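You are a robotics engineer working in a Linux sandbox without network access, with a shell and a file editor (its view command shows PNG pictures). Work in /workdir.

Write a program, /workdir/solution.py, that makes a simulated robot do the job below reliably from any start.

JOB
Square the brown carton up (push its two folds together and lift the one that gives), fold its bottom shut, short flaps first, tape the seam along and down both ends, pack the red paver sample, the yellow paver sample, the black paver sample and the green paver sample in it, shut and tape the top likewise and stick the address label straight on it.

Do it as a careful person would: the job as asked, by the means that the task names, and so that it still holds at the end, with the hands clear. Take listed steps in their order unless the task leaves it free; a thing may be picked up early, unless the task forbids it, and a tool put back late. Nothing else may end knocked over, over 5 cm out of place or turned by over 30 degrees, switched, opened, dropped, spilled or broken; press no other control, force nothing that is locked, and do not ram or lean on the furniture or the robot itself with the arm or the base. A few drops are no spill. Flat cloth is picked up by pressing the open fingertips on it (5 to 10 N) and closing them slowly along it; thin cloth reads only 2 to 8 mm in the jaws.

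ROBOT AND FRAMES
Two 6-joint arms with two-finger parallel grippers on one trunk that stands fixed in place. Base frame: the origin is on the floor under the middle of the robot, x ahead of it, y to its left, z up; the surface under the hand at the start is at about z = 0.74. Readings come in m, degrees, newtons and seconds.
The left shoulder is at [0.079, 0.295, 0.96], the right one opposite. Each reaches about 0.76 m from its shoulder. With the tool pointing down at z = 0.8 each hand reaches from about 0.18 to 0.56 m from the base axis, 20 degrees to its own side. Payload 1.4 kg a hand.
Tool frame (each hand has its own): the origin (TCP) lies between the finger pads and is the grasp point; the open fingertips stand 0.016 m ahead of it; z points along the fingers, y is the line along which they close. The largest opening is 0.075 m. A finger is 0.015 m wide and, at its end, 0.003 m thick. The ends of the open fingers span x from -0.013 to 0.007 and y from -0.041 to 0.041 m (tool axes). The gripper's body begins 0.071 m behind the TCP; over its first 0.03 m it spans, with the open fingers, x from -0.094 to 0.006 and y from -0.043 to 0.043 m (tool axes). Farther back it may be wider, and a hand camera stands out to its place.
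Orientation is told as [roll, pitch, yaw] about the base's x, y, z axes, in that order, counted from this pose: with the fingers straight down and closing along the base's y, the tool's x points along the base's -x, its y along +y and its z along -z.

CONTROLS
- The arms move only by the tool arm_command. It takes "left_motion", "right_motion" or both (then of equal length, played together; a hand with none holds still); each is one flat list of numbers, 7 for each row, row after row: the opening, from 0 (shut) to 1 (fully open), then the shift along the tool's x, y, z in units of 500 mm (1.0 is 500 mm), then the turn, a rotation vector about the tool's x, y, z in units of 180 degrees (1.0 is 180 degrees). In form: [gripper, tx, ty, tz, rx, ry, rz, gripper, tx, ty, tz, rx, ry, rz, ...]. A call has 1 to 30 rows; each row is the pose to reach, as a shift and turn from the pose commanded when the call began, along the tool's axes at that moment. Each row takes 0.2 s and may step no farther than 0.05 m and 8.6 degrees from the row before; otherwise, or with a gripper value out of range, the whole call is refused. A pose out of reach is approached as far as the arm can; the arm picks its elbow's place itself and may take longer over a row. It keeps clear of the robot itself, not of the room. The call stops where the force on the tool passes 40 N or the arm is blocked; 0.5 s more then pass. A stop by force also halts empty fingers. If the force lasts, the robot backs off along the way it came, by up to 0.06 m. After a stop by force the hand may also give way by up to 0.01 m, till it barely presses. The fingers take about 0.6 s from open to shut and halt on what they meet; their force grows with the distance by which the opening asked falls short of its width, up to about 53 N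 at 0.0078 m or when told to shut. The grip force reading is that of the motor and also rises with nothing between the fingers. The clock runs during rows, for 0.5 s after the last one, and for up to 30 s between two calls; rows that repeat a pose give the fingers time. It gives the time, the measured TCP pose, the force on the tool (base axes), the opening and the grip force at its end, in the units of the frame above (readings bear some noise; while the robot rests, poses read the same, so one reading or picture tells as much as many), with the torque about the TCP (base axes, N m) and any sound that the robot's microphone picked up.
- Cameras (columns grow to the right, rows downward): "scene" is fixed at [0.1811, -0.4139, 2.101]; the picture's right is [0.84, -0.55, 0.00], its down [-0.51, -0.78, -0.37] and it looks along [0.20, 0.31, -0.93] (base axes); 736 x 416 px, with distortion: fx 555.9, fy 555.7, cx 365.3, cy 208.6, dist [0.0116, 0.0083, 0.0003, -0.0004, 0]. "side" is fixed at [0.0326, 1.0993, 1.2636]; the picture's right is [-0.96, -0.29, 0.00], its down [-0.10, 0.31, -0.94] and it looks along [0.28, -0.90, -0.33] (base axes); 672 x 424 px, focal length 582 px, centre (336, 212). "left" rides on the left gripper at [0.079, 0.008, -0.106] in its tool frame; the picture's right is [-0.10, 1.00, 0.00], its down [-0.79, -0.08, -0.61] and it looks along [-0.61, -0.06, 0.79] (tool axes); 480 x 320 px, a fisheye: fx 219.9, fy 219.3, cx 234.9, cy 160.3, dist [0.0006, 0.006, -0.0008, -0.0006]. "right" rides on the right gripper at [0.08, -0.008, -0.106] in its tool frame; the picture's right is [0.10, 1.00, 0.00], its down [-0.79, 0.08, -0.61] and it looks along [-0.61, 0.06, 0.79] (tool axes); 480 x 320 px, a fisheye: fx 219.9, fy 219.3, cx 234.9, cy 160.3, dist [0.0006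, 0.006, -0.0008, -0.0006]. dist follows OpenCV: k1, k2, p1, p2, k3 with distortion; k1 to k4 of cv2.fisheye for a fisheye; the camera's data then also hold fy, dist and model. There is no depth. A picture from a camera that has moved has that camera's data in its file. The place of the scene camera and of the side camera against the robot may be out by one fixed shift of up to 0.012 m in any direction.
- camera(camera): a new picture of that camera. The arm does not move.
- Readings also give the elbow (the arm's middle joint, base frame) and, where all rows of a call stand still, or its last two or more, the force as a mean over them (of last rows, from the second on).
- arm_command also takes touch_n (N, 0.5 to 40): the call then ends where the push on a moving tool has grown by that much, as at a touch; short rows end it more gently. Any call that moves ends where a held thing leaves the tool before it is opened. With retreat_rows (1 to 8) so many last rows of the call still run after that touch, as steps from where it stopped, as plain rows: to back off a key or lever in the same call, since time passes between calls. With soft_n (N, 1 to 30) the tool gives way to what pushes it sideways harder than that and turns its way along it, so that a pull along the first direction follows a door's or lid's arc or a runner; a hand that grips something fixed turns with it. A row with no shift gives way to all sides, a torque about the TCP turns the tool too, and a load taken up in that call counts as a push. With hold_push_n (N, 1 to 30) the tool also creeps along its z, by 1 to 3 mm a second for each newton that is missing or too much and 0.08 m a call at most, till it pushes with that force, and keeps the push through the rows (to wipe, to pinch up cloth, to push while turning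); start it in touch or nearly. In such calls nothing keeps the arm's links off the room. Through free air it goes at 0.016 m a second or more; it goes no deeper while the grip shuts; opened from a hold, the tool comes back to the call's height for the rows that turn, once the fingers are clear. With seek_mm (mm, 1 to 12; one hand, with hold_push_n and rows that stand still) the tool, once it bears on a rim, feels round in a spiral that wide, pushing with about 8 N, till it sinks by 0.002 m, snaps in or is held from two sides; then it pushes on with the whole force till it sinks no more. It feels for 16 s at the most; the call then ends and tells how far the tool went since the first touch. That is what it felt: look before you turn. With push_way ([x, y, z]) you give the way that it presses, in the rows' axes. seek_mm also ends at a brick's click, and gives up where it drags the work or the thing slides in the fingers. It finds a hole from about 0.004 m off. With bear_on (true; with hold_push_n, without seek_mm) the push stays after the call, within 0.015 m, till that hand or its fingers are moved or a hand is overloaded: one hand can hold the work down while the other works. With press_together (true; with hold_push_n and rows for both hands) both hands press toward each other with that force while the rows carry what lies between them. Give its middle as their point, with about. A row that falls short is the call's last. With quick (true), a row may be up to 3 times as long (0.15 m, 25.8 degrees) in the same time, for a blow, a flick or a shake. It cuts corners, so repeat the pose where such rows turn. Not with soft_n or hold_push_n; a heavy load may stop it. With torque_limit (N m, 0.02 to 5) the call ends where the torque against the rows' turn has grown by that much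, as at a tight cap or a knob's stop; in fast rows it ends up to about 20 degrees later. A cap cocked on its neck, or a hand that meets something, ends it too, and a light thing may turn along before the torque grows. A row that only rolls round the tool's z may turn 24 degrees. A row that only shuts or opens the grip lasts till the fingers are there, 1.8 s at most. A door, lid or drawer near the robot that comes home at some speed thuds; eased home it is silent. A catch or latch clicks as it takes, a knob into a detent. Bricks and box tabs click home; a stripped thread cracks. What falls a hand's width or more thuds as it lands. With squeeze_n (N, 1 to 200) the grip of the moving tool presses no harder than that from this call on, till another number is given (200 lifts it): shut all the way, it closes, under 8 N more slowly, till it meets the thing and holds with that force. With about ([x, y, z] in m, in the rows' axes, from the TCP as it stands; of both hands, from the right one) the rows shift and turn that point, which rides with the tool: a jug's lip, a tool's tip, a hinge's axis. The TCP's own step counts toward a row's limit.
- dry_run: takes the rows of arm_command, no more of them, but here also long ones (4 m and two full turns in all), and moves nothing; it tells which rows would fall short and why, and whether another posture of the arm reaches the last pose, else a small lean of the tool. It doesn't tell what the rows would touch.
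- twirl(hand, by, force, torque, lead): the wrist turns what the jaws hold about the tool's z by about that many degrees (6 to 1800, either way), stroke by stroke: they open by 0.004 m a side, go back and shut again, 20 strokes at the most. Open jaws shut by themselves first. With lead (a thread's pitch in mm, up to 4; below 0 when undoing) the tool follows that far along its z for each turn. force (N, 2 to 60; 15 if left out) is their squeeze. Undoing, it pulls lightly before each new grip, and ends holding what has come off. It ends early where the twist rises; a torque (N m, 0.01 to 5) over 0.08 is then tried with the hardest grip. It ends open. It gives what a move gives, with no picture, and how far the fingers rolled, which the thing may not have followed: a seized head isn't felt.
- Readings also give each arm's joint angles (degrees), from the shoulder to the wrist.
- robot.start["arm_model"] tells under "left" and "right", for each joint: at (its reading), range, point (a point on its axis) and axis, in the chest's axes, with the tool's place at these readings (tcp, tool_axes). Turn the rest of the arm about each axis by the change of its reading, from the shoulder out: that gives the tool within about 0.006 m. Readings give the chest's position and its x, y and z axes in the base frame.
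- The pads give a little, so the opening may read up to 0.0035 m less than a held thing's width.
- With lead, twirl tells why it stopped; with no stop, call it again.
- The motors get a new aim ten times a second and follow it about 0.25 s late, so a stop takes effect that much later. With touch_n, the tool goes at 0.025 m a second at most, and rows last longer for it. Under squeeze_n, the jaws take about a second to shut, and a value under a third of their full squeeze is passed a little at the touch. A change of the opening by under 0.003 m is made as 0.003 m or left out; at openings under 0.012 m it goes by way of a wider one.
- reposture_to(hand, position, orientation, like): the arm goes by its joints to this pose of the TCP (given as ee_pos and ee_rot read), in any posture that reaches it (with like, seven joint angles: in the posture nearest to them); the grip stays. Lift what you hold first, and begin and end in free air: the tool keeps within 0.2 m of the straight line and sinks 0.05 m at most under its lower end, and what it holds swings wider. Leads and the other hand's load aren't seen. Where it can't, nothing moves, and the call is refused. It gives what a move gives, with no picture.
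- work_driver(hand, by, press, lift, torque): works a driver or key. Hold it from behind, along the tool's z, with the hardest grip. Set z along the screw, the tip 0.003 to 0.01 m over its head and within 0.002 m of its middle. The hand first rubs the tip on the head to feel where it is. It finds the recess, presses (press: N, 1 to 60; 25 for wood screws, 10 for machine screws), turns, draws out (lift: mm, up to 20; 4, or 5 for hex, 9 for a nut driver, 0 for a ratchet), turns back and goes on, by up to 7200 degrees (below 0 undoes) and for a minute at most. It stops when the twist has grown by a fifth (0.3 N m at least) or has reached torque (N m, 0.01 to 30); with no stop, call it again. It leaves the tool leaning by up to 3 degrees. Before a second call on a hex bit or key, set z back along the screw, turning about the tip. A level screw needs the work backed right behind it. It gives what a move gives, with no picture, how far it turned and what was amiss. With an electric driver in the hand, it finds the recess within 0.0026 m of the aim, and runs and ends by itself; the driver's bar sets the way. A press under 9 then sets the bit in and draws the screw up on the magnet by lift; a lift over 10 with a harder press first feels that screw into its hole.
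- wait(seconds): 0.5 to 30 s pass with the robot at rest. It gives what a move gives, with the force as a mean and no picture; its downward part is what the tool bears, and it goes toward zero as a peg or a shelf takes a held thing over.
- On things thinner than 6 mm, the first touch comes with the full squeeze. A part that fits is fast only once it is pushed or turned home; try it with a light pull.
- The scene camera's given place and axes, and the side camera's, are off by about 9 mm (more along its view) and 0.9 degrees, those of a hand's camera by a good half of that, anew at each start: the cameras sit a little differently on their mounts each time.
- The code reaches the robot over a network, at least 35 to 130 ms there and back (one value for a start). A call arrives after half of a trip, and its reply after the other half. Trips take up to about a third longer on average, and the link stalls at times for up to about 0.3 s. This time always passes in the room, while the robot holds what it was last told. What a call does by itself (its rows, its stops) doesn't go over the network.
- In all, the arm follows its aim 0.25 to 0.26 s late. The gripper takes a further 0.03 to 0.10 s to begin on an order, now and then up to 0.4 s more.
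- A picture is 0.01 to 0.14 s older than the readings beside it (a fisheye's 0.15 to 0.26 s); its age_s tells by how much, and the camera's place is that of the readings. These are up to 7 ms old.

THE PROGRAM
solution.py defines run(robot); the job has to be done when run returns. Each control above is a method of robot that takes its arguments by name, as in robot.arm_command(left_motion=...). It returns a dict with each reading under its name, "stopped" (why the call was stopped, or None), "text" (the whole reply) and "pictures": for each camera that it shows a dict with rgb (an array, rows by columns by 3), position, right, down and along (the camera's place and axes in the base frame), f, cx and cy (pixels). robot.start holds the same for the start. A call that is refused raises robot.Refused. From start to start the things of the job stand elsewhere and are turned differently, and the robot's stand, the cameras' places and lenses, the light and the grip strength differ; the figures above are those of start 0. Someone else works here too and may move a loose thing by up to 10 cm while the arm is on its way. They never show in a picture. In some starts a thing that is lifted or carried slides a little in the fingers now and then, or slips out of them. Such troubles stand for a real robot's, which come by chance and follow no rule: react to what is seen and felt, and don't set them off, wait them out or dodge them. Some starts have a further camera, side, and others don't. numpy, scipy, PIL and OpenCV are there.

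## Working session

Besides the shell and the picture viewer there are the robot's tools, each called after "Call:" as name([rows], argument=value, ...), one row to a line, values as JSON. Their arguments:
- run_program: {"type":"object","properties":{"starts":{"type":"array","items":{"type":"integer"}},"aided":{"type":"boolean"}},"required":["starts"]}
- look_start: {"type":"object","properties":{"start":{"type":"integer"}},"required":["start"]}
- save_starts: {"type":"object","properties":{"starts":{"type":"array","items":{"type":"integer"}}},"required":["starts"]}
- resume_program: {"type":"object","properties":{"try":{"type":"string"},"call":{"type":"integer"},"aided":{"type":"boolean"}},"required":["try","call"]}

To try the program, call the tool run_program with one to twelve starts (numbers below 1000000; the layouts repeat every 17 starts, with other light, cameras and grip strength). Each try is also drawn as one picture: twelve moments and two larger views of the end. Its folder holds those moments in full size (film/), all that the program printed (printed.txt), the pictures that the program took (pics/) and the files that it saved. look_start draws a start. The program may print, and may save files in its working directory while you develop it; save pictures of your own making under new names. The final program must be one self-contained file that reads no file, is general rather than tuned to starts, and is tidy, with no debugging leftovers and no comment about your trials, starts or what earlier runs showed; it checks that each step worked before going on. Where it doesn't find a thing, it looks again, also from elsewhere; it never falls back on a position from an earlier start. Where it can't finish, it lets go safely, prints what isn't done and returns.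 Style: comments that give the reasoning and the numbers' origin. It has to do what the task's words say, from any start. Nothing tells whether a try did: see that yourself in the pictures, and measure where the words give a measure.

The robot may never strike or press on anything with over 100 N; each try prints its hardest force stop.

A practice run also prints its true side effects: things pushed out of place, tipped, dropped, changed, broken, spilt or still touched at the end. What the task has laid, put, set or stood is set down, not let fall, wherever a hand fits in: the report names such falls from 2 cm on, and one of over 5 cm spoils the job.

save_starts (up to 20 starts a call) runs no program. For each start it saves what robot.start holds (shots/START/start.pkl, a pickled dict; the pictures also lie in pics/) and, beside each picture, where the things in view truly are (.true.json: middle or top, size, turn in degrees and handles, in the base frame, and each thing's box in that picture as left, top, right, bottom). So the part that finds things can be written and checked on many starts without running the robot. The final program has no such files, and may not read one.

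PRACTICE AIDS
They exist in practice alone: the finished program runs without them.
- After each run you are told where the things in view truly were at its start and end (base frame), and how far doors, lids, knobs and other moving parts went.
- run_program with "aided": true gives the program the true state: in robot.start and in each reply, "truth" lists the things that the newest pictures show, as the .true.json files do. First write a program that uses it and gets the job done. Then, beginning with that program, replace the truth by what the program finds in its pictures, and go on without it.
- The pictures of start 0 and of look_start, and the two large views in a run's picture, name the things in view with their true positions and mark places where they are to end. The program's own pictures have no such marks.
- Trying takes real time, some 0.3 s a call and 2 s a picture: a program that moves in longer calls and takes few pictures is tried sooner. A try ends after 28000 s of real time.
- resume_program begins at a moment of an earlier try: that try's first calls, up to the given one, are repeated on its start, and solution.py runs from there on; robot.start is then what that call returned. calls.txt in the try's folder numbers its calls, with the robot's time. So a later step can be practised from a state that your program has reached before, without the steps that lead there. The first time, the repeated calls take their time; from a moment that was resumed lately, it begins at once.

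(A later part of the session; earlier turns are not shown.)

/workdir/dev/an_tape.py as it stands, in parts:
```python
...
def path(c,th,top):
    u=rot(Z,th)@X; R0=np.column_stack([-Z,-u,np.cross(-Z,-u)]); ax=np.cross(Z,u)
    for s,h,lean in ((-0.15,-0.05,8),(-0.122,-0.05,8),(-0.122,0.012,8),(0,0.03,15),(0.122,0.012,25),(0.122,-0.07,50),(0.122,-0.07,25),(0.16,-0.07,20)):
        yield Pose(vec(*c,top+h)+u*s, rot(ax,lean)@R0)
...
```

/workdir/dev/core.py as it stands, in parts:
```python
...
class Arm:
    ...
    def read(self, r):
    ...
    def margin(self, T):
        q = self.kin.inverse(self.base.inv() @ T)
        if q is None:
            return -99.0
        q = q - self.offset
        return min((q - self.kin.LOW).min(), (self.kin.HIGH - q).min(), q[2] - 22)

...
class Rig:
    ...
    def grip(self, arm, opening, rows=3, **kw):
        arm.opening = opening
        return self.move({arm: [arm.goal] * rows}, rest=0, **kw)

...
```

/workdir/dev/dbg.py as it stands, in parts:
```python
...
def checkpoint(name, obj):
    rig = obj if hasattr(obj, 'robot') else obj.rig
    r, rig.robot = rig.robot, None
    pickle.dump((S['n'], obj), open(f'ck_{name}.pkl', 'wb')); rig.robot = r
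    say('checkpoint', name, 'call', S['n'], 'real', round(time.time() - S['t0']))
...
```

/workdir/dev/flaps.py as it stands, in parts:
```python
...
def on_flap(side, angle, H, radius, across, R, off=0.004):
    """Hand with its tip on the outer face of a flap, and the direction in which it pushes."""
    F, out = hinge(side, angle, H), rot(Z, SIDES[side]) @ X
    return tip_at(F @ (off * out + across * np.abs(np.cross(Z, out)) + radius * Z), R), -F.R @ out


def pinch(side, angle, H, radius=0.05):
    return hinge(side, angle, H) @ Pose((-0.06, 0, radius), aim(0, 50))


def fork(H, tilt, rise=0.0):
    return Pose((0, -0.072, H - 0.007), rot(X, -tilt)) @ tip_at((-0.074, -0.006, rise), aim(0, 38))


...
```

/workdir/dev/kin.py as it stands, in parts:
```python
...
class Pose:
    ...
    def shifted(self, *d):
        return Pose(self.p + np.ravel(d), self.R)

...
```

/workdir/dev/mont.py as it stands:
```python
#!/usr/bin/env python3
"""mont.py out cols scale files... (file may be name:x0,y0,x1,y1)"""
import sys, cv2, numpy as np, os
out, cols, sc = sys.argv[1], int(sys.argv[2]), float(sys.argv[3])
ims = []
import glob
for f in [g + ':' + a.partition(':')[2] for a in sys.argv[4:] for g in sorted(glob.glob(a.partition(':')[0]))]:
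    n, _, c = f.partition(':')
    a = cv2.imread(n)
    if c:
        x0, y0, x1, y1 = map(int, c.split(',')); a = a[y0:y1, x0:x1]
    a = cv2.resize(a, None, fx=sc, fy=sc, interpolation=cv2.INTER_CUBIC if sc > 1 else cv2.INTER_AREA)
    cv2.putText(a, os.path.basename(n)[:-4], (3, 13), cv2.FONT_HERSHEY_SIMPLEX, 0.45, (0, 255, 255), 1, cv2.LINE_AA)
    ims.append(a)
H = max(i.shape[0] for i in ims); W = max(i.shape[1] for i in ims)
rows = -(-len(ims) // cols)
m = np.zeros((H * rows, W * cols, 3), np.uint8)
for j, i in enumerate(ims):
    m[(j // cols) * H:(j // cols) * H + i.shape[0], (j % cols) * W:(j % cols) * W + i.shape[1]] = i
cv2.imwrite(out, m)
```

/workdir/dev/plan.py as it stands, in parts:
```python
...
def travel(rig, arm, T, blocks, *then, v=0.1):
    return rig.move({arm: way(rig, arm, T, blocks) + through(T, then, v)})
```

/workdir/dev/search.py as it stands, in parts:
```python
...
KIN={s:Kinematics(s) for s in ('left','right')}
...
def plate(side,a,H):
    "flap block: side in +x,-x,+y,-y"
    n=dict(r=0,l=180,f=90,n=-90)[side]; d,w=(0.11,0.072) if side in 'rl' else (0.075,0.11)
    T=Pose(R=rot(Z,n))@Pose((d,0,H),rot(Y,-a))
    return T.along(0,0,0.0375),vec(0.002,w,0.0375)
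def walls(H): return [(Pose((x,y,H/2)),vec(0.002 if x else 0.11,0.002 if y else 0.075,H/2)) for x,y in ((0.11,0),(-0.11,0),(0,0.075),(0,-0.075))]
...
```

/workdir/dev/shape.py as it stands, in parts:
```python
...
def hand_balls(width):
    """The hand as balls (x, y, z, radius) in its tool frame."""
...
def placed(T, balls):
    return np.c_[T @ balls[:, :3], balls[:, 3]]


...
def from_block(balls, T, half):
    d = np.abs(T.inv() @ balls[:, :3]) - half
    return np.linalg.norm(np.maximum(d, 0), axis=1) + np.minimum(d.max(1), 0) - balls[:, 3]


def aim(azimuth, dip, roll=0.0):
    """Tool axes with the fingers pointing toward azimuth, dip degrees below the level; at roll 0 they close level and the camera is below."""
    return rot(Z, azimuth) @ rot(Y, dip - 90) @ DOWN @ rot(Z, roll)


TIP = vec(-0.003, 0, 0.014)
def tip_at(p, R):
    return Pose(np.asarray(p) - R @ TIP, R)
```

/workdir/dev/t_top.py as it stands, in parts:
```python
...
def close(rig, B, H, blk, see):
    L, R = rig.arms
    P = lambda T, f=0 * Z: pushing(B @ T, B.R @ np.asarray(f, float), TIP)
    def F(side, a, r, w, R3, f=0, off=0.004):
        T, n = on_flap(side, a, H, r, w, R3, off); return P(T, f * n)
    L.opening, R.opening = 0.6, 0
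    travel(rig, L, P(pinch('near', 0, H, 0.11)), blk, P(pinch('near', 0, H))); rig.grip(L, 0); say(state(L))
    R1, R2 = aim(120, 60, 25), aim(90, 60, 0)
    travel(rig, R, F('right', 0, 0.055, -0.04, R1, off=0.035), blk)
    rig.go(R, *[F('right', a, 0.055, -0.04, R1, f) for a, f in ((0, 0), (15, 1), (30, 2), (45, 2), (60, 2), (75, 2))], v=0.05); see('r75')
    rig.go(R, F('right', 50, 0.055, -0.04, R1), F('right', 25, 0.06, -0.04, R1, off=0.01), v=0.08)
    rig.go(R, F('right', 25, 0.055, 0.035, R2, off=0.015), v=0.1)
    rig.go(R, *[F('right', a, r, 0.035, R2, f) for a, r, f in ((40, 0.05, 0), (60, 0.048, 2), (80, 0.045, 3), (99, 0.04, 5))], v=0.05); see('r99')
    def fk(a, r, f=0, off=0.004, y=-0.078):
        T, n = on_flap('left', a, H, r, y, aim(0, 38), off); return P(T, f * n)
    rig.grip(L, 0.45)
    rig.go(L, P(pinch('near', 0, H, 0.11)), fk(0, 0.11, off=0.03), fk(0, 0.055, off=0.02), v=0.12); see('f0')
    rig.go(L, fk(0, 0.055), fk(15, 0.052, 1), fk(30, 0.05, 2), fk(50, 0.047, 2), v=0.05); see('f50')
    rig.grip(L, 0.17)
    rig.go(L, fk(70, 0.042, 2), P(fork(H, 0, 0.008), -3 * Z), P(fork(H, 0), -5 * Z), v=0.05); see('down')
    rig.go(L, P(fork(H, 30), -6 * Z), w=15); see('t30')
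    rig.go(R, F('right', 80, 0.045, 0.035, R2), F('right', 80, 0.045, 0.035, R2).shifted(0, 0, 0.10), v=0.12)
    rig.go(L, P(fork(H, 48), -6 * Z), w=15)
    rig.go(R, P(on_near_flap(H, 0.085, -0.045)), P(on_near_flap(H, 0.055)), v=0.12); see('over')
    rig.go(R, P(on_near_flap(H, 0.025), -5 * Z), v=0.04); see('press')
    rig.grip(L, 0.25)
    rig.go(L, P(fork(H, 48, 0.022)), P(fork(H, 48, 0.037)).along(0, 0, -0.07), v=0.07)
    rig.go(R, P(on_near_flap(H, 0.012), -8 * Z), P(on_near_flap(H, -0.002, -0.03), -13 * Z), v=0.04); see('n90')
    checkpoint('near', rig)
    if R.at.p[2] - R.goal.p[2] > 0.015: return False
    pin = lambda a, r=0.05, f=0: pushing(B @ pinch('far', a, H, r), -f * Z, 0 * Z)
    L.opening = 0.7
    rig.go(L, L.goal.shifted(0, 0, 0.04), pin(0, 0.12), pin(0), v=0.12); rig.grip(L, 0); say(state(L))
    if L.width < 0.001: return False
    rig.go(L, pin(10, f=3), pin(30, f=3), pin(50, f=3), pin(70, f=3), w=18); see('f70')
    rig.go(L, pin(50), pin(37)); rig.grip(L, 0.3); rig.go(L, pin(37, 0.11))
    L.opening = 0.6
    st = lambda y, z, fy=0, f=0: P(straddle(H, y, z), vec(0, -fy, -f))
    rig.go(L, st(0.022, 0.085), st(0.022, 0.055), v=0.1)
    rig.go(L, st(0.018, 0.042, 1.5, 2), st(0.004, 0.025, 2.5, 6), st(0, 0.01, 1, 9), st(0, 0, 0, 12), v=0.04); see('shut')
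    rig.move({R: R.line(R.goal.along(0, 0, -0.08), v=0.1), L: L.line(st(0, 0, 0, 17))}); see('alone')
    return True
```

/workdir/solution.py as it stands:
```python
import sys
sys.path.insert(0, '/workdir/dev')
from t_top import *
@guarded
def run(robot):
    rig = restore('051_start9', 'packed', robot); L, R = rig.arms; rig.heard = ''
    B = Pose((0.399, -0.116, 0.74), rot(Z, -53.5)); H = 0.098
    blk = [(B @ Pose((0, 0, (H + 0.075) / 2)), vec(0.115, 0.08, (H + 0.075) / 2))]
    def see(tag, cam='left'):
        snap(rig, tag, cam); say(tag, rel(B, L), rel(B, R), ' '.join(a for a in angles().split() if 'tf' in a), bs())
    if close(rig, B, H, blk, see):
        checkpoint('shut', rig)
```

```bash
cd /workdir; cat runs/052_start9/log.txt; cat runs/052_start9/calls.txt | tail -32 | cut -c1-100; cat dev/search.py
```

```text
[371|593] l at(0.3017 -0.1127 0.8869 | 0.4 -39.8 -53.2) err[-0.   0.7 -1.1] 0.7d F[-2.  2. -0.] w2.6
[374|601] r75 l tip[-49. -76. 138.] err[-1.  1. -1.] F[-3. -0.  0.] r tip[ 75. -36. 122.] err[15.  4.  6.] F[ 3. -0.  5.] rtf=63 Ktf=-1 ltf=0 ftf=-1 (0.398 -0.119 -53)
[378|608] r99 l tip[-49. -76. 138.] err[-0.  1. -1.] F[-1.  0. -0.] r tip[ 77.  37. 100.] err[4. 2. 5.] F[-1. -3.  4.] rtf=88 Ktf=-1 ltf=0 ftf=-1 (0.398 -0.119 -53)
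[381|612] f0 l tip[-132.  -76.  153.] err[ 0.  2. -0.] F[-0. -0.  0.] r tip[ 77.  37. 101.] err[5. 2. 5.] F[-0. -2.  5.] rtf=88 ltf=0 ftf=-1 Ktf=-1 (0.398 -0.119 -53)
[383|615] f50 l tip[-104.  -78.  104.] err[-25.  -0. -26.] F[-7.  1. -1.] r tip[ 78.  36. 100.] err[6. 1. 4.] F[-1. -2.  5.] rtf=88 ltf=5 ftf=-1 Ktf=-1 (0.397 -0.123 -51)
[386|619] down l tip[-86. -84.  90.] err[-12.  -5.  -1.] F[-12.  -0.  14.] r tip[ 84.  38. 100.] err[11.  2.  4.] F[-1. -2.  3.] rtf=88 ltf=1 ftf=-1 Ktf=-1 (0.405 -0.134 -48)
[388|622] t30 l tip[-103.  -77.   58.] err[-28.  -0. -34.] F[-4. -2.  2.] r tip[ 84.  38. 101.] err[11.  2.  5.] F[-1. -2.  5.] rtf=88 ftf=-1 ltf=6 Ktf=-1 (0.405 -0.134 -48)
[392|629] over l tip[-97. -77.  64.] err[-23.  -1. -30.] F[-5. -2.  5.] r tip[ 40. -36. 162.] err[-0. -2.  1.] F[-1. -2.  0.] Ktf=-1 ltf=9 rtf=52 ftf=-1 (0.409 -0.134 -50)
[394|631] press l tip[-97. -77.  64.] err[-23.  -1. -30.] F[-5. -1.  4.] r tip[ 39. -36. 131.] err[-1. -2. -0.] F[-0. -0.  6.] Ktf=-2 rtf=52 ltf=9 ftf=-1 (0.409 -0.134 -50)
[398|637] n90 l tip[-129.  -16.  146.] err[ 0.  1. -3.] F[-0. -1. -0.] r tip[ 39. -33. 109.] err[-1. -3.  5.] F[-2. -2. 18.] Ktf=-12 ltf=1 rtf=52 ftf=-1 (0.415 -0.134 -52)
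[398|637] checkpoint near call 398 real 471
[400|643] l at(0.4276 -0.0209 0.8899 | 1.1 -40.2 -53.8) err[2.7 1.3 1.9] 0.9d F[-1.  1.  1.] w2.6
[401|648] ODD arm_command ['stopped: stopped in row 17 (left hand): the force on the tool passed its limit at 42 N (the readings are from after the stop); the commanded pose is now the measured one']
[402|648] f70 l tip[-41.  21. 188.] err[0. 0. 0.] F[ 0. -2.  8.] r tip[ 43. -78.  94.] err[0. 0. 0.] F[ 1. -3.  0.] Ktf=1 ltf=-8 ftf=8 rtf=52 (0.401 -0.150 -54)
[407|658] ODD arm_command ['stopped: stopped in row 11 (left hand): the arm was blocked (hand on something outside); the commanded pose is now the measured one']
[408|658] shut l tip[-41.  34. 150.] err[0. 0. 0.] F[-0. -0.  2.] r tip[ 46. -46. 109.] err[0. 0. 0.] F[-1. -0.  2.] Ktf=-10 ftf=1 ltf=10 rtf=52 (0.402 -0.148 -33)
[410|661] alone l tip[-83.  11.  92.] err[-13.  11. -13.] F[-2.  3. 17.] r tip[ 46. -91. 179.] err[-2. -4.  2.] F[0. 1. 0.] Ktf=-3 ltf=-46 ftf=1 rtf=52 None
[410|661] checkpoint shut call 410 real 539
[410|661] end real 539
379 609.5 s arm_command
380 612.5 s arm_command
381 612.5 s camera
382 615.2 s arm_command
383 615.3 s camera
384 616.7 s arm_command
385 618.8 s arm_command
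386 618.9 s camera
387 621.9 s arm_command
388 622.0 s camera
389 624.5 s arm_command
390 626.9 s arm_command
391 629.1 s arm_command
392 629.2 s camera
393 631.0 s arm_command
394 631.1 s camera
395 632.6 s arm_command
396 635.4 s arm_command
397 637.2 s arm_command
398 637.3 s camera
399 641.0 s arm_command
400 642.6 s arm_command
401 647.5 s arm_command
402 647.7 s camera
403 649.7 s arm_command
404 651.1 s arm_command
405 652.5 s arm_command
406 655.2 s arm_command
407 658.5 s arm_command
408 658.6 s camera
409 661.0 s arm_command
410 661.1 s camera
import sys; sys.path.insert(0,'/workdir/dev')
from shape import *
KIN={s:Kinematics(s) for s in ('left','right')}
PLACES=[Pose((0.42,-0.11,0.74),rot(Z,-60)),Pose((0.46,-0.13,0.74),rot(Z,-60))]
def plate(side,a,H):
    "flap block: side in +x,-x,+y,-y"
    n=dict(r=0,l=180,f=90,n=-90)[side]; d,w=(0.11,0.072) if side in 'rl' else (0.075,0.11)
    T=Pose(R=rot(Z,n))@Pose((d,0,H),rot(Y,-a))
    return T.along(0,0,0.0375),vec(0.002,w,0.0375)
def walls(H): return [(Pose((x,y,H/2)),vec(0.002 if x else 0.11,0.002 if y else 0.075,H/2)) for x,y in ((0.11,0),(-0.11,0),(0,0.075),(0,-0.075))]
def search(side,case,width=0.0,Hs=(0.171,0.10),places=PLACES,azs=range(-180,180,15),dips=(35,45,55,65,75,85),rolls=range(-180,180,30),need=0.004,top=5,point=TIP):
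    "case(H) -> list of (tip point, blocks) in the box frame"
    hb=hand_balls(width); hb=hb[hb[:,2]<-0.02]; res=[]
    for az in azs:
      for dip in dips:
        for roll in rolls:
            R=aim(az,dip,roll); cl=1
            Ts=[]
            for H in Hs:
                for p,blocks in case(H):
                    T=Pose(p-R@point,R); Ts.append(T); b=placed(T,hb)
                    cl=min([cl,(b[:,2]-b[:,3]).min()]+[from_block(b,P,h).min() for P,h in blocks])
                    if cl<need: break
                if cl<need: break
            if cl<need: continue
            m=99
            for B in places:
                for T in Ts:
                    m=min(m,KIN[side].margin(B@T))
                    if m<0: break
                if m<0: break
            if m>0: res.append((round(min(m/20,cl/0.012),2),az,dip,roll,int(m),round(float(cl)*1000)))
    return [tuple(float(x) if i==0 else x for i,x in enumerate(r)) for r in sorted(res,reverse=True)[:top]]
```

```bash
cd /workdir; cat runs/044_start9/log.txt | cut -c1-220; cat runs/042_start9/log.txt | cut -c1-200 | tail -22; ls runs/044_start9/*.png | tr '\n' ' '
```

```text
[232|349] view roller[ 12.  -2. 181.] lean 12 roll -1 yaw 1 F[ 0. -1.  2.] bw=93 lw=87 Kbf=90 fbf=90 rbf=90 lbf=90 ltf=0 None [0.317, -0.086, 0.864]
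[233|355] ODD arm_command ['heard: rip, rip, rip, rip']
[234|355] end roller[-103.   -2.  183.] lean 40 roll -0 yaw 0 F[ 2. -1.  1.] bw=93 lw=87 lbf=90 fbf=90 Kbf=90 ltf=0 Ktf=1 None [0.317, -0.086, 0.864]
[236|360] over roller[-130.    1.  153.] lean 47 roll 0 yaw 0 F[ 1. -1. -3.] bw=93 lw=87 lbf=90 Kbf=90 fbf=90 ltf=0 Ktf=1 None [0.318, -0.088, 0.864]
[239|362] down roller[-129.    0.  117.] lean 47 roll -0 yaw 0 F[ 0. -1. -4.] bw=93 lw=87 lbf=90 fbf=90 Kbf=90 rbf=90 ltf=0 Ktf=1 None [0.318, -0.088, 0.864]
[239|362] checkpoint down call 239 real 62
[241|365] cut35 roller[-132.   -4.  105.] lean 35 roll -1 yaw 1 F[-2.  2. -4.] bw=93 lw=87 lbf=90 fbf=90 Kbf=90 rbf=90 ltf=0 Ktf=1 None [0.318, -0.088, 0.864]
[243|368] cut25 roller[-137.   -4.  107.] lean 25 roll -1 yaw 1 F[-2.  2. -4.] bw=93 lw=87 lbf=90 fbf=90 Kbf=90 rbf=90 ltf=0 Ktf=1 None [0.318, -0.088, 0.864]
[245|370] cut15 roller[-150.    2.  114.] lean 14 roll 0 yaw 1 F[-4.  2. -3.] bw=93 lw=87 lbf=90 fbf=90 Kbf=90 rbf=90 ltf=0 None [0.318, -0.088, 0.864]
[247|372] cut5 roller[-154.    4.  119.] lean 4 roll 1 yaw 1 F[-4.  3. -2.] bw=93 lw=87 lbf=90 fbf=90 Kbf=90 rbf=90 ltf=0 None [0.326, -0.099, 0.864]
[248|375] ODD arm_command ['heard: snap']
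[250|375] off roller[-166.   -5.  106.] lean 11 roll -1 yaw 0 F[ 4. -3. -6.] bw=93 lw=87 lbf=90 fbf=90 Kbf=90 rbf=90 ltf=0 None [0.326, -0.099, 0.864]
[250|375] [{'name': 'red tape gun', 'centre': [0.3, 0.078, 0.996], 'size': [0.307, 0.125, 0.058], 'yaw': -60.0, 'tilt': 89, 'foot_top_z': [0.834, 1.159], 'handles': [[0.282, 0.107, 1.085]]}]
[250|375] end real 104
[203|304] shut l tip[-76.   1. 176.] err[-6.  0. -2.] F[-3.  0. 14.] roller[  19. -152.   43.] lean 2 roll -36 yaw 5 F[ 0. -2. 13.] bw=93 lw=87 rw=87 lbf=90 fbf=90 rbf=90 Kbf=90 ltf=0 ftf=1 (0.383 -0.
[205|306] alone l tip[-78.  -1. 175.] err[-7. -1. -4.] F[-2. -0. 17.] roller[  22. -195.  108.] lean 2 roll -35 yaw 6 F[0. 0. 1.] bw=93 lw=87 rw=87 lbf=90 fbf=90 Kbf=90 rbf=90 ltf=0 ftf=2 (0.382 -0.04
[210|318] r at(0.4175 -0.6083 0.7696 | 0.6 19.8 -129.8) err[ 1.2 -2.9  4.6] 0.7d F[-1.  0.  1.] w21.8
[217|330] ready l tip[-77.  -0. 175.] err[-7. -0. -4.] F[-1.  0. 18.] roller[158.  -1. 131.] lean 3 roll -1 yaw 0 F[ 2.  3. -2.] bw=93 lw=87 lbf=90 fbf=90 Kbf=90 rbf=90 ltf=0 ftf=2 None
[217|330] [{'name': 'red tape gun', 'centre': [0.495, -0.206, 1.017], 'size': [0.307, 0.125, 0.058], 'yaw': -73.0, 'tilt': 89, 'foot_top_z': [0.86, 1.173], 'handles': [[0.484, -0.187, 1.109]]}]
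[217|330] checkpoint ready call 217 real 167
[218|333] ODD arm_command ['heard: rip']
[220|333] touch l tip[-77.  -0. 175.] err[-7. -0. -4.] F[-2. -1. 17.] roller[128.  -1. 132.] lean 3 roll -1 yaw -1 F[ 6.  2. -3.] bw=93 lw=87 lbf=90 fbf=90 Kbf=90 rbf=90 ltf=0 ftf=2 None
[220|333] [{'name': 'red tape gun', 'centre': [0.478, -0.183, 1.018], 'size': [0.307, 0.125, 0.058], 'yaw': -71.0, 'tilt': 89, 'foot_top_z': [0.861, 1.175], 'handles': [[0.467, -0.163, 1.11]]}]
[221|335] ODD arm_command ['heard: rip']
[222|335] up l tip[-78.  -0. 175.] err[-7. -0. -4.] F[-3. -0. 17.] roller[127.  -3. 159.] lean 3 roll -1 yaw -1 F[ 4.  0. -7.] bw=93 lw=87 lbf=90 fbf=90 Kbf=90 rbf=90 ltf=0 ftf=2 None
[222|335] [{'name': 'red tape gun', 'centre': [0.477, -0.183, 1.045], 'size': [0.307, 0.125, 0.058], 'yaw': -77.0, 'tilt': 89, 'foot_top_z': [0.887, 1.202], 'handles': [[0.466, -0.163, 1.137]]}]
[223|339] ODD arm_command ['heard: rip, rip']
[225|339] edge l tip[-77.  -0. 175.] err[-7. -0. -4.] F[-1. -0. 17.] roller[ 72.  -3. 181.] lean 12 roll -1 yaw 2 F[3. 0. 3.] bw=93 lw=87 lbf=90 fbf=90 Kbf=90 rbf=90 ltf=0 ftf=2 None
[225|339] [{'name': 'red tape gun', 'centre': [0.433, -0.114, 1.074], 'size': [0.307, 0.125, 0.058], 'yaw': -58.0, 'tilt': 89, 'foot_top_z': [0.911, 1.238], 'handles': [[0.413, -0.083, 1.162]]}]
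[226|342] ODD arm_command ['heard: rip, rip']
[229|342] mid l tip[-77.  -0. 175.] err[-7. -0. -4.] F[-2. -1. 17.] roller[ 14.  -3. 181.] lean 12 roll -1 yaw 1 F[ 1. -2.  0.] bw=93 lw=87 lbf=90 fbf=90 Kbf=90 rbf=90 ltf=0 ftf=2 None
[229|342] [{'name': 'red tape gun', 'centre': [0.4, -0.066, 1.074], 'size': [0.307, 0.125, 0.058], 'yaw': -58.0, 'tilt': 90, 'foot_top_z': [0.911, 1.238], 'handles': [[0.38, -0.034, 1.162]]}]
[229|342] checkpoint mid call 229 real 220
[229|342] end real 220
runs/044_start9/film.png runs/044_start9/p232_view_left.png runs/044_start9/p234_end_left.png runs/044_start9/p236_over_left.png runs/044_start9/p238_down_left.png runs/044_start9/p239_down_side.png runs/044_start9/p241_cut35_left.png runs/044_start9/p243_cut25_left.png runs/044_start9/p245_cut15_left.png runs/044_start9/p247_cut5_left.png runs/044_start9/p249_off_left.png runs/044_start9/p250_off_side.png 
```

```bash
cd /workdir; cat > dev/s2.py <<'EOF'
import sys; sys.path.insert(0,'/workdir/dev')
from search import *
from flaps import *
PL=[Pose((0.40,-0.07,0.74),rot(Z,-58)),Pose((0.44,-0.10,0.74),rot(Z,-50)),Pose((0.40,-0.10,0.74),rot(Z,-53))]
def srch(side,cases,azs,dips,rolls,width=0.0,nx=0.1,top=8,need=0.006):
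    hb=hand_balls(width); hb=hb[hb[:,2]<-0.02]; res=[]
    for az in azs:
      for dip in dips:
        for roll in rolls:
            R=aim(az,dip,roll); cl=1; Ts=[]; fx=1; ax=1
            for p,n,blocks in cases:
                T=tip_at(p,R); Ts.append(T); b=placed(T,hb)
                if n is not None: fx=min(fx,n@R[:,0]); ax=min(ax,n@R[:,2])
                cl=min([cl]+[from_block(b,P,h).min() for P,h in blocks])
                if cl<need or fx<nx: break
            if cl<need or fx<nx: continue
            m=min(KIN[side].margin(B@T) for B in PL for T in Ts)
            if m>0: res.append((round(float(min(m/20,cl/0.015)),2),az,dip,roll,int(m),int(cl*1000),round(float(fx),2),round(float(ax),2)))
    return sorted(res,reverse=True)[:top]
def case(side,a,H,r,w,blocks):
    T,n=on_flap(side,a,H,r,w,np.eye(3)); return T@TIP,n,blocks+[plate(side[0],a,H)]+walls(H)
if __name__=='__main__':
  for w in (0.02,0.035):
    cs=[]
    for H,deep in ((0.171,130),(0.098,105)):
        cs+=[case('right',a,H,r,w,[plate('n',0,H),plate('f',0,H)]) for a,r in ((40,0.05),(70,0.048),(deep,0.04))]
        cs+=[case('right',100,H,0.04,w,[plate('n',35,H),plate('f',0,H)])]
    for nx in (-0.3,0.0,0.1): print(w,nx,srch('right',cs,range(40,181,10),(50,55,60,65,70,75,80),range(-180,180,15),nx=nx,top=5))
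EOF
python dev/s2.py
```

```text
0.02 -0.3 [(0.55, 130, 65, 0, 11, 8, -0.17, 0.52), (0.49, 100, 70, -30, 23, 7, -0.3, 0.65), (0.47, 120, 65, 0, 18, 7, -0.08, 0.56), (0.41, 130, 60, 15, 14, 6, 0.05, 0.46), (0.34, 140, 60, 0, 6, 6, -0.19, 0.42)]
0.02 0.0 [(0.41, 130, 60, 15, 14, 6, 0.05, 0.46)]
0.02 0.1 []
0.035 -0.3 [(0.47, 130, 60, -15, 16, 7, -0.25, 0.46), (0.46, 110, 60, -15, 31, 6, -0.1, 0.55), (0.45, 130, 55, 0, 18, 6, -0.03, 0.39), (0.45, 120, 60, -15, 24, 6, -0.18, 0.5), (0.43, 120, 55, 0, 28, 6, 0.05, 0.44)]
0.035 0.0 [(0.43, 120, 55, 0, 28, 6, 0.05, 0.44)]
0.035 0.1 []
```

```bash
cd /workdir; cat > dev/s3.py <<'EOF'
from s2 import *
def case(side,a,H,r,w,blocks):
    T,n=on_flap(side,a,H,r,w,np.eye(3)); return T@TIP,n,blocks+walls(H)
for w in (0.02,0.035):
    cs=[]
    for H,deep in ((0.171,108),(0.098,108)):
        cs+=[case('right',a,H,r,w,[plate('n',0,H),plate('f',0,H)]) for a,r in ((45,0.05),(70,0.048),(deep,0.042))]
        cs+=[case('right',100,H,0.04,w,[plate('n',35,H),plate('f',0,H)])]
    for nx in (-0.1,0.1): print(w,nx,srch('right',cs,range(40,181,10),(50,55,60,65,70,75,80),range(-180,180,15),nx=nx,top=5))
for w in (-0.04,-0.02,0,0.02):
    cs=[]
    for H in (0.171,0.098):
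        cs+=[case('right',a,H,r,w,[plate('n',0,H),plate('f',0,H)]) for a,r in ((0,0.055),(40,0.055),(70,0.048),(108,0.042))]
    for nx in (0.05,): print('all',w,nx,srch('right',cs,range(40,181,10),(45,50,55,60,65,70,75,80),range(-180,180,15),nx=nx,top=5))
    cs=[]
    for H in (0.171,0.098):
        cs+=[case('left',a,H,r,w,[plate('n',0,H),plate('f',0,H)]) for a,r in ((0,0.055),(40,0.055),(70,0.048),(108,0.042))]
    for nx in (0.05,): print('left',w,nx,srch('left',cs,range(-40,61,10),(40,45,50,55,60,65,70),range(-180,180,15),nx=nx,top=5))
EOF
cd dev; python s3.py
```

```text
0.02 -0.1 [(0.86, 50, 75, 30, 17, 13, -0.07, 0.57), (0.82, 40, 75, 30, 16, 14, -0.08, 0.54), (0.71, 40, 75, 15, 14, 14, -0.03, 0.54), (0.68, 40, 70, 30, 25, 10, -0.01, 0.48), (0.67, 60, 75, 30, 17, 10, -0.05, 0.59)]
0.02 0.1 [(0.49, 90, 70, 0, 23, 7, 0.24, 0.66), (0.46, 120, 65, 45, 15, 6, 0.19, 0.79), (0.45, 100, 70, 15, 19, 6, 0.28, 0.71), (0.45, 80, 70, -15, 25, 6, 0.16, 0.62), (0.41, 130, 60, 15, 15, 6, 0.1, 0.72)]
0.035 -0.1 [(1.07, 40, 70, 30, 22, 16, -0.01, 0.48), (0.88, 40, 70, 45, 24, 13, -0.07, 0.48), (0.86, 130, 55, 15, 17, 12, 0.17, 0.67), (0.77, 130, 60, 0, 15, 13, -0.04, 0.72), (0.77, 50, 70, 45, 26, 11, -0.07, 0.51)]
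0.035 0.1 [(0.86, 130, 55, 15, 17, 12, 0.17, 0.67), (0.63, 130, 60, 15, 12, 11, 0.1, 0.72), (0.47, 130, 50, 15, 22, 6, 0.24, 0.6), (0.43, 120, 55, 0, 30, 6, 0.12, 0.69), (0.38, 140, 50, 15, 7, 8, 0.16, 0.58)]
all -0.04 0.05 [(0.62, 40, 75, -45, 17, 9, 0.07, -0.2), (0.48, 70, 80, -15, 9, 9, 0.08, -0.06), (0.47, 60, 80, -15, 9, 7, 0.08, -0.09), (0.46, 50, 80, -30, 9, 10, 0.09, -0.11), (0.42, 80, 80, 0, 8, 7, 0.11, -0.03)]
left -0.04 0.05 [(0.9, 20, 70, -75, 25, 13, 0.05, 0.32), (0.7, 20, 65, -75, 25, 10, 0.07, 0.4), (0.59, 20, 55, -75, 25, 8, 0.1, 0.54), (0.58, 20, 60, -75, 25, 8, 0.09, 0.47), (0.57, -40, 40, 45, 22, 8, 0.11, 0.43)]
all -0.02 0.05 [(1.13, 40, 70, -45, 22, 19, 0.05, -0.26), (1.09, 50, 70, -30, 24, 16, 0.14, -0.22), (1.04, 40, 70, -30, 22, 15, 0.19, -0.26), (0.84, 70, 70, -15, 25, 12, 0.07, -0.12), (0.79, 70, 75, -15, 15, 20, 0.08, -0.09)]
left -0.02 0.05 [(1.33, 20, 60, -75, 28, 19, 0.09, 0.47), (1.19, 20, 65, -75, 28, 17, 0.07, 0.4), (1.14, 20, 55, -75, 28, 17, 0.1, 0.54), (1.06, 40, 70, -60, 21, 21, 0.1, 0.26), (1.04, 40, 65, -60, 20, 15, 0.14, 0.32)]
all 0 0.05 [(0.96, 80, 70, 0, 20, 14, 0.16, -0.06), (0.95, 70, 70, -15, 22, 14, 0.07, -0.12), (0.89, 90, 70, 15, 17, 14, 0.23, -0.0), (0.88, 90, 70, 30, 17, 13, 0.13, -0.0), (0.84, 80, 70, 15, 20, 12, 0.19, -0.06)]
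left 0 0.05 [(0.97, 30, 50, -60, 35, 14, 0.1, 0.56), (0.94, 30, 55, -60, 35, 14, 0.08, 0.5), (0.88, 40, 65, -60, 23, 13, 0.14, 0.32), (0.86, 50, 70, -45, 20, 12, 0.11, 0.22), (0.84, 60, 70, -45, 16, 16, 0.14, 0.17)]
all 0.02 0.05 [(1.42, 40, 65, 30, 28, 22, 0.06, -0.32), (1.21, 40, 60, 30, 36, 18, 0.13, -0.38), (0.92, 40, 55, 30, 43, 13, 0.21, -0.44), (0.83, 40, 60, 45, 30, 12, 0.05, -0.38), (0.64, 40, 50, 30, 45, 9, 0.27, -0.49)]
left 0.02 0.05 [(0.83, 40, 45, -45, 40, 12, 0.07, 0.51), (0.63, 30, 45, -60, 36, 9, 0.13, 0.48), (0.61, 30, 45, -75, 24, 9, 0.07, 0.48), (0.59, 40, 40, -45, 35, 8, 0.11, 0.43), (0.57, 40, 40, -60, 29, 8, 0.27, 0.43)]
```

```bash
cd /workdir; python - <<'EOF'
s=open('dev/t_top.py').read()
a=s.index("    R1, R2 ="); b=s.index("    rig.go(L, P(fork(H, 30)")
s=s[:a]+'''    R1, R2, R3 = aim(120, 60, 25), aim(125, 57, 12), aim(20, 58, -75)
    travel(rig, R, F('right', 0, 0.055, -0.04, R1, off=0.035), blk)
    rig.go(R, *[F('right', a, 0.055, -0.04, R1, f) for a, f in ((0, 0), (15, 2), (30, 3), (45, 3), (60, 3), (70, 3))], v=0.06); see('r75')
    rig.go(R, F('right', 45, 0.055, -0.04, R1), F('right', 25, 0.06, -0.04, R1, off=0.01), F('right', 25, 0.055, 0.035, R2, off=0.015), v=0.1)
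    rig.go(R, *[F('right', a, r, 0.035, R2, f) for a, r, f in ((40, 0.05, 1), (60, 0.048, 3), (80, 0.045, 4), (103, 0.042, 6))], v=0.06); see('r99')
    rig.grip(L, 0.3); rig.go(L, P(pinch('near', 0, H, 0.11)), v=0.12); L.opening = 0
    rig.go(L, F('left', 0, 0.11, -0.03, R3, off=0.03), F('left', 0, 0.057, -0.02, R3, off=0.02), v=0.12); see('f0', 'right')
    rig.go(L, *[F('left', a, r, -0.02, R3, f) for a, r, f in ((0, 0.057, 0), (15, 0.057, 3), (30, 0.055, 4), (50, 0.052, 4))], v=0.05); see('f50', 'right')
    rig.go(L, *[F('left', a, r, -0.02, R3, f) for a, r, f in ((70, 0.048, 4), (90, 0.044, 5), (107, 0.042, 6))], v=0.05); see('f107', 'right')
    rig.go(L, *[F('left', a, 0.045, -0.02, R3) for a in (80, 55)], F('left', 50, 0.045, -0.02, R3).shifted(0, 0, 0.07), v=0.1); L.opening = 0.45
    rig.go(L, P(fork(H, 0, 0.11)), v=0.12); see('above')
    checkpoint('above', rig)
    rig.go(L, P(fork(H, 0, 0.055)), v=0.08); rig.grip(L, 0.17)
    rig.go(L, P(fork(H, 0, 0.02), -2 * Z), P(fork(H, 0), -5 * Z), v=0.05); see('down')
    if L.at.gap(L.goal)[0] > 0.02: return False
'''+s[b:]
s=s.replace("see('t30')","see('t30')\n    if L.at.gap(L.goal)[0] > 0.025: return False")
s=s.replace("see('f70')","see('f70')\n    if L.force[2] > 20: return False")
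open('dev/t_top.py','w').write(s)
EOF
cat runs/037_start9/solution.py | tail -22
```

```text
    RN = aim(95, 55, 0); N = lambda a, r=0.055, **k: A(-90, a, RN, r, 0.04, **k)
    rig.go(R, A(0, 80, RD, 0.045, w), A(0, 80, RD, 0.045, w).shifted(0, 0, 0.10), v=0.12)
    rig.go(L, fork(48, f=5), w=15)
    rig.go(R, N(40, 0.1, off=0.03), N(40, off=0.015), v=0.12); rig.go(R, N(45, f=2), v=0.04); see('over')
    checkpoint('over', rig)
    rig.grip(L, 0.22)
    rig.move({L: L.line(fork(48, 0.005).along(0, 0, -0.01), fork(48, 0.02).along(0, 0, -0.06), v=0.08), R: R.line(N(47, f=3.5))}); see('out')
    rig.go(R, *[N(a, f=f) for a, f in ((60, 4), (75, 4), (92, 5), (92, 8))], v=0.04); see('n90')
    checkpoint('near', rig)
    pin = lambda a, r=0.05, f=0: pushing(B @ flap(90, a, H) @ Pose((-0.06, 0, r), aim(0, 50, 0)), vec(0, 0, -f), 0 * Z)
    L.opening = 0.6
    rig.go(L, L.goal.shifted(0, 0, 0.04), pin(0, 0.12), pin(0), v=0.12); rig.grip(L, 0); say(state(L))
    rig.go(L, pin(10, f=3), pin(30, f=3), pin(50, f=3), w=15); see('f50')
    rig.go(L, pin(70, f=3), w=15); see('f70')
    rig.go(L, pin(50), pin(37)); rig.grip(L, 0.3); rig.go(L, pin(37, 0.11)); see('frel')
    checkpoint('both', rig)
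    L.opening = 0.9; RS = aim(0, 45, 0)
    def straddle(y, z, f=0): return pushing(B @ tip_at(vec(-0.06, y, H + 0.004 + z), RS), vec(0, 0, -f), TIP)
    rig.go(L, straddle(0.02, 0.085), straddle(0.02, 0.05), v=0.1)
    rig.go(L, straddle(0.012, 0.035, 3), straddle(0.003, 0.015, 5), straddle(0, 0, 6), straddle(0, 0, 12), v=0.04); see('shut')
    rig.go(R, R.goal.along(0, 0, -0.08), v=0.1); see('alone'); snap(rig, 'alone', 'right', 'side', 'scene')
    checkpoint('shut', rig)
```

Call:
resume_program(try="051_start9", call=369, aided=true)

```text
start 9: the program ran to its end; ended at 674 s after 47 calls; force stops 0; side effects: sample carton back top is still touched; sample carton front top is still touched; picture: runs/053_start9/film.png
truly, at the start (base frame, m): brown carton middle [0.41, -0.025, 0.742], turned -90.0 degrees; paver sample middle [0.312, 0.151, 0.757], turned -53.0 degrees; brown carton inside top [0.368, -0.025, 0.818], turned -90.0 degrees; paver sample middle [0.493, 0.338, 0.757], turned -121.0 degrees; paver sample middle [0.422, 0.204, 0.757], turned -15.0 degrees; paver sample middle [0.299, 0.344, 0.757], turned 126.0 degrees; address label middle [0.53, 0.22, 0.815], turned -90.0 degrees; brown carton left bottom flap middle [0.328, 0.01, 0.748], turned to 0.0 degrees (shut 90.0, open 0.0); brown carton front bottom flap middle [0.324, -0.025, 0.742], turned to 0.0 degrees (shut 90.0, open 0.0); brown carton back bottom flap middle [0.324, -0.175, 0.751], turned to 0.0 degrees (shut 90.0, open 0.0); brown carton left wall middle [0.41, 0.01, 0.748], turned to 2.0 degrees (shut 90.0, open 0.0); brown carton back wall middle [0.41, -0.175, 0.751], turned to 178.0 degrees (shut 90.0, open 0.0); brown carton left top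 flap middle [0.492, 0.01, 0.748], turned to 0.0 degrees (shut 90.0, open 0.0); brown carton front top flap middle [0.496, -0.025, 0.742], turned to 0.0 degrees (shut 90.0, open 0.0); label feeder middle [0.556, 0.22, 0.777], turned -90.0 degrees; brown carton back top flap middle [0.496, -0.175, 0.751], turned to 0.0 degrees (shut 90.0, open 0.0)
truly, at the end (base frame, m): brown carton middle [0.458, -0.07, 0.79], turned -53.0 degrees; paver sample middle [0.475, -0.14, 0.8], turned 42.0 degrees; address label middle [0.53, 0.22, 0.815], turned -90.0 degrees; brown carton left top flap middle [0.356, -0.058, 0.834], turned to 90.0 degrees (shut 90.0, open 0.0); brown carton left wall middle [0.332, -0.029, 0.79], turned to 87.4 degrees (shut 90.0, open 0.0); brown carton front top flap middle [0.427, -0.093, 0.838], turned to 90.3 degrees (shut 90.0, open 0.0); brown carton back top flap middle [0.369, -0.144, 0.838], turned to 90.3 degrees (shut 90.0, open 0.0); brown carton right top flap middle [0.441, -0.179, 0.834], turned to 90.0 degrees (shut 90.0, open 0.0); brown carton back wall middle [0.339, -0.167, 0.79], turned to 92.6 degrees (shut 90.0, open 0.0); brown carton front bottom flap middle [0.427, -0.093, 0.742], turned to 90.0 degrees (shut 90.0, open 0.0); brown carton right wall middle [0.465, -0.208, 0.79], turned to 87.4 degrees (shut 90.0, open 0.0); label feeder middle [0.556, 0.22, 0.777], turned -90.0 degrees; red tape gun middle [0.42, -0.569, 0.769], turned 50.0 degrees
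truly, parts that move: brown carton left bottom flap turns from 90 (shut) to 0 (open) degrees: 0 at the start, 0 to 89.7 on the way, 89.7 at the end; brown carton front bottom flap turns from 90 (shut) to 0 (open) degrees: 0 at the start, 0 to 90 on the way, 90 at the end; brown carton back bottom flap turns from 90 (shut) to 0 (open) degrees: 0 at the start, 0 to 90 on the way, 90 at the end; brown carton left wall turns from 90 (shut) to 0 (open) degrees: 2 at the start, 2 to 87.4 on the way, 87.4 at the end; brown carton back wall turns from 90 (shut) to 0 (open) degrees: 178 at the start, 92.6 to 178 on the way, 92.6 at the end; brown carton left top flap turns from 90 (shut) to 0 (open) degrees: 0 at the start, 0 to 111 on the way, 90 at the end; brown carton front top flap turns from 90 (shut) to 0 (open) degrees: 0 at the start, -1.5 to 90.3 on the way, 90.3 at the end; brown carton back top flap turns from 90 (shut) to 0 (open) degrees: 0 at the start, -1.5 to 90.3 on the way, 90.3 at the end
```

```bash
cd /workdir; d=$(ls -d runs/*|tail -1); cat $d/log.txt | cut -c1-230; python dev/mont.py v/a.png 4 0.8 "$d/p*.png"
```

```text
[371|592] l at(0.3028 -0.1134 0.8882 | 0.3 -39.9 -53.1) err[ 1.1 -0.1  0.2] 0.7d F[-0. -0.  1.] w2.6
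[374|601] r75 l tip[-48. -76. 139.] err[1. 1. 0.] F[-1. -0.  2.] r tip[ 75. -38. 125.] err[13.  2.  4.] F[ 4. -0.  4.] rtf=60 Ktf=-1 ltf=0 ftf=-2 (0.398 -0.119 -53)
[377|606] r99 l tip[-48. -76. 139.] err[1. 1. 0.] F[-0. -0.  0.] r tip[70. 31. 90.] err[-0. -4. -2.] F[-1.  0.  5.] rtf=102 Ktf=-1 ltf=0 ftf=-1 (0.398 -0.119 -53)
[381|614] f0 l tip[-133.  -20.  153.] err[-1. -0. -2.] F[-2. -0. -1.] r tip[70. 31. 90.] err[ 0. -4. -2.] F[-1.  0.  4.] rtf=102 ltf=0 ftf=-1 Ktf=-1 (0.398 -0.119 -53)
[383|617] f50 l tip[-87. -21. 126.] err[-12.  -1.  -8.] F[-8. -1.  3.] r tip[70. 31. 90.] err[ 0. -4. -2.] F[-1.  0.  6.] rtf=102 ltf=36 ftf=-1 Ktf=-1 (0.398 -0.119 -53)
[385|619] f107 l tip[-75. -19.  84.] err[-4.  1. -5.] F[-0. -0.  5.] r tip[70. 31. 90.] err[ 0. -4. -2.] F[-1.  1.  5.] rtf=102 ltf=111 ftf=-1 Ktf=-1 (0.398 -0.119 -53)
[388|626] above l tip[-73. -79. 196.] err[ 1. -1. -5.] F[ 2.  0. -1.] r tip[70. 31. 90.] err[ 0. -4. -2.] F[-1. -0.  6.] rtf=102 ftf=-1 Ktf=-1 ltf=58 None
[388|626] checkpoint above call 388 real 123
[392|632] down l tip[-70. -78.  94.] err[ 4. -0.  3.] F[0. 0. 4.] r tip[71. 31. 90.] err[ 0. -4. -2.] F[-1.  1.  5.] rtf=102 ltf=105 Ktf=-1 ftf=-1 (0.398 -0.119 -53)
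[394|635] t30 l tip[-70. -75.  94.] err[4. 2. 0.] F[ 0. -2.  5.] r tip[71. 31. 90.] err[ 0. -4. -2.] F[-2. -0.  5.] rtf=102 ltf=107 Ktf=22 ftf=-1 (0.398 -0.119 -53)
[398|642] over l tip[-70. -72.  96.] err[4. 4. 1.] F[-2. -1.  7.] r tip[ 42. -35. 161.] err[ 2. -1. -0.] F[ 0. -1. -0.] Ktf=42 ltf=107 rtf=88 ftf=-1 (0.398 -0.119 -53)
[400|644] press l tip[-70. -71.  96.] err[4. 5. 0.] F[-1. -1.  6.] r tip[ 40. -39. 131.] err[-1. -5. -0.] F[-0. -2.  6.] Ktf=49 ltf=107 rtf=89 ftf=-1 (0.398 -0.119 -53)
[404|651] n90 l tip[-130.  -16.  145.] err[-0.  1. -4.] F[-1. -1. -0.] r tip[ 39. -31. 102.] err[-1. -1. -2.] F[ 0. -1. 10.] Ktf=90 rtf=90 ltf=90 ftf=-1 (0.399 -0.118 -53)
[404|651] checkpoint near call 404 real 198
[406|656] l at(0.4261 -0.0206 0.8877 | 0.4 -39.5 -53.8) err[ 1.2  1.6 -0.3] 0.6d F[0. 1. 2.] w2.6
[408|661] f70 l tip[-49.  39. 111.] err[-0.  1. -1.] F[-2.  0.  5.] r tip[ 40. -31. 102.] err[-0. -1. -2.] F[0. 1. 9.] Ktf=90 ltf=90 rtf=90 ftf=69 (0.399 -0.118 -53)
[414|672] shut l tip[-77.   3. 103.] err[-7.  3. -3.] F[-3. -0. 15.] r tip[ 40. -31. 102.] err[ 0. -1. -2.] F[0. 2. 9.] ltf=90 Ktf=90 rtf=90 ftf=90 (0.399 -0.118 -53)
[416|674] alone l tip[-79.   2. 101.] err[-9.  2. -5.] F[-3.  0. 18.] r tip[ 43. -76. 172.] err[-1. -1.  2.] F[-1.  0.  2.] ltf=90 ftf=90 Ktf=90 rtf=90 (0.399 -0.118 -53)
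[416|674] checkpoint shut call 416 real 275
[416|674] end real 275
```

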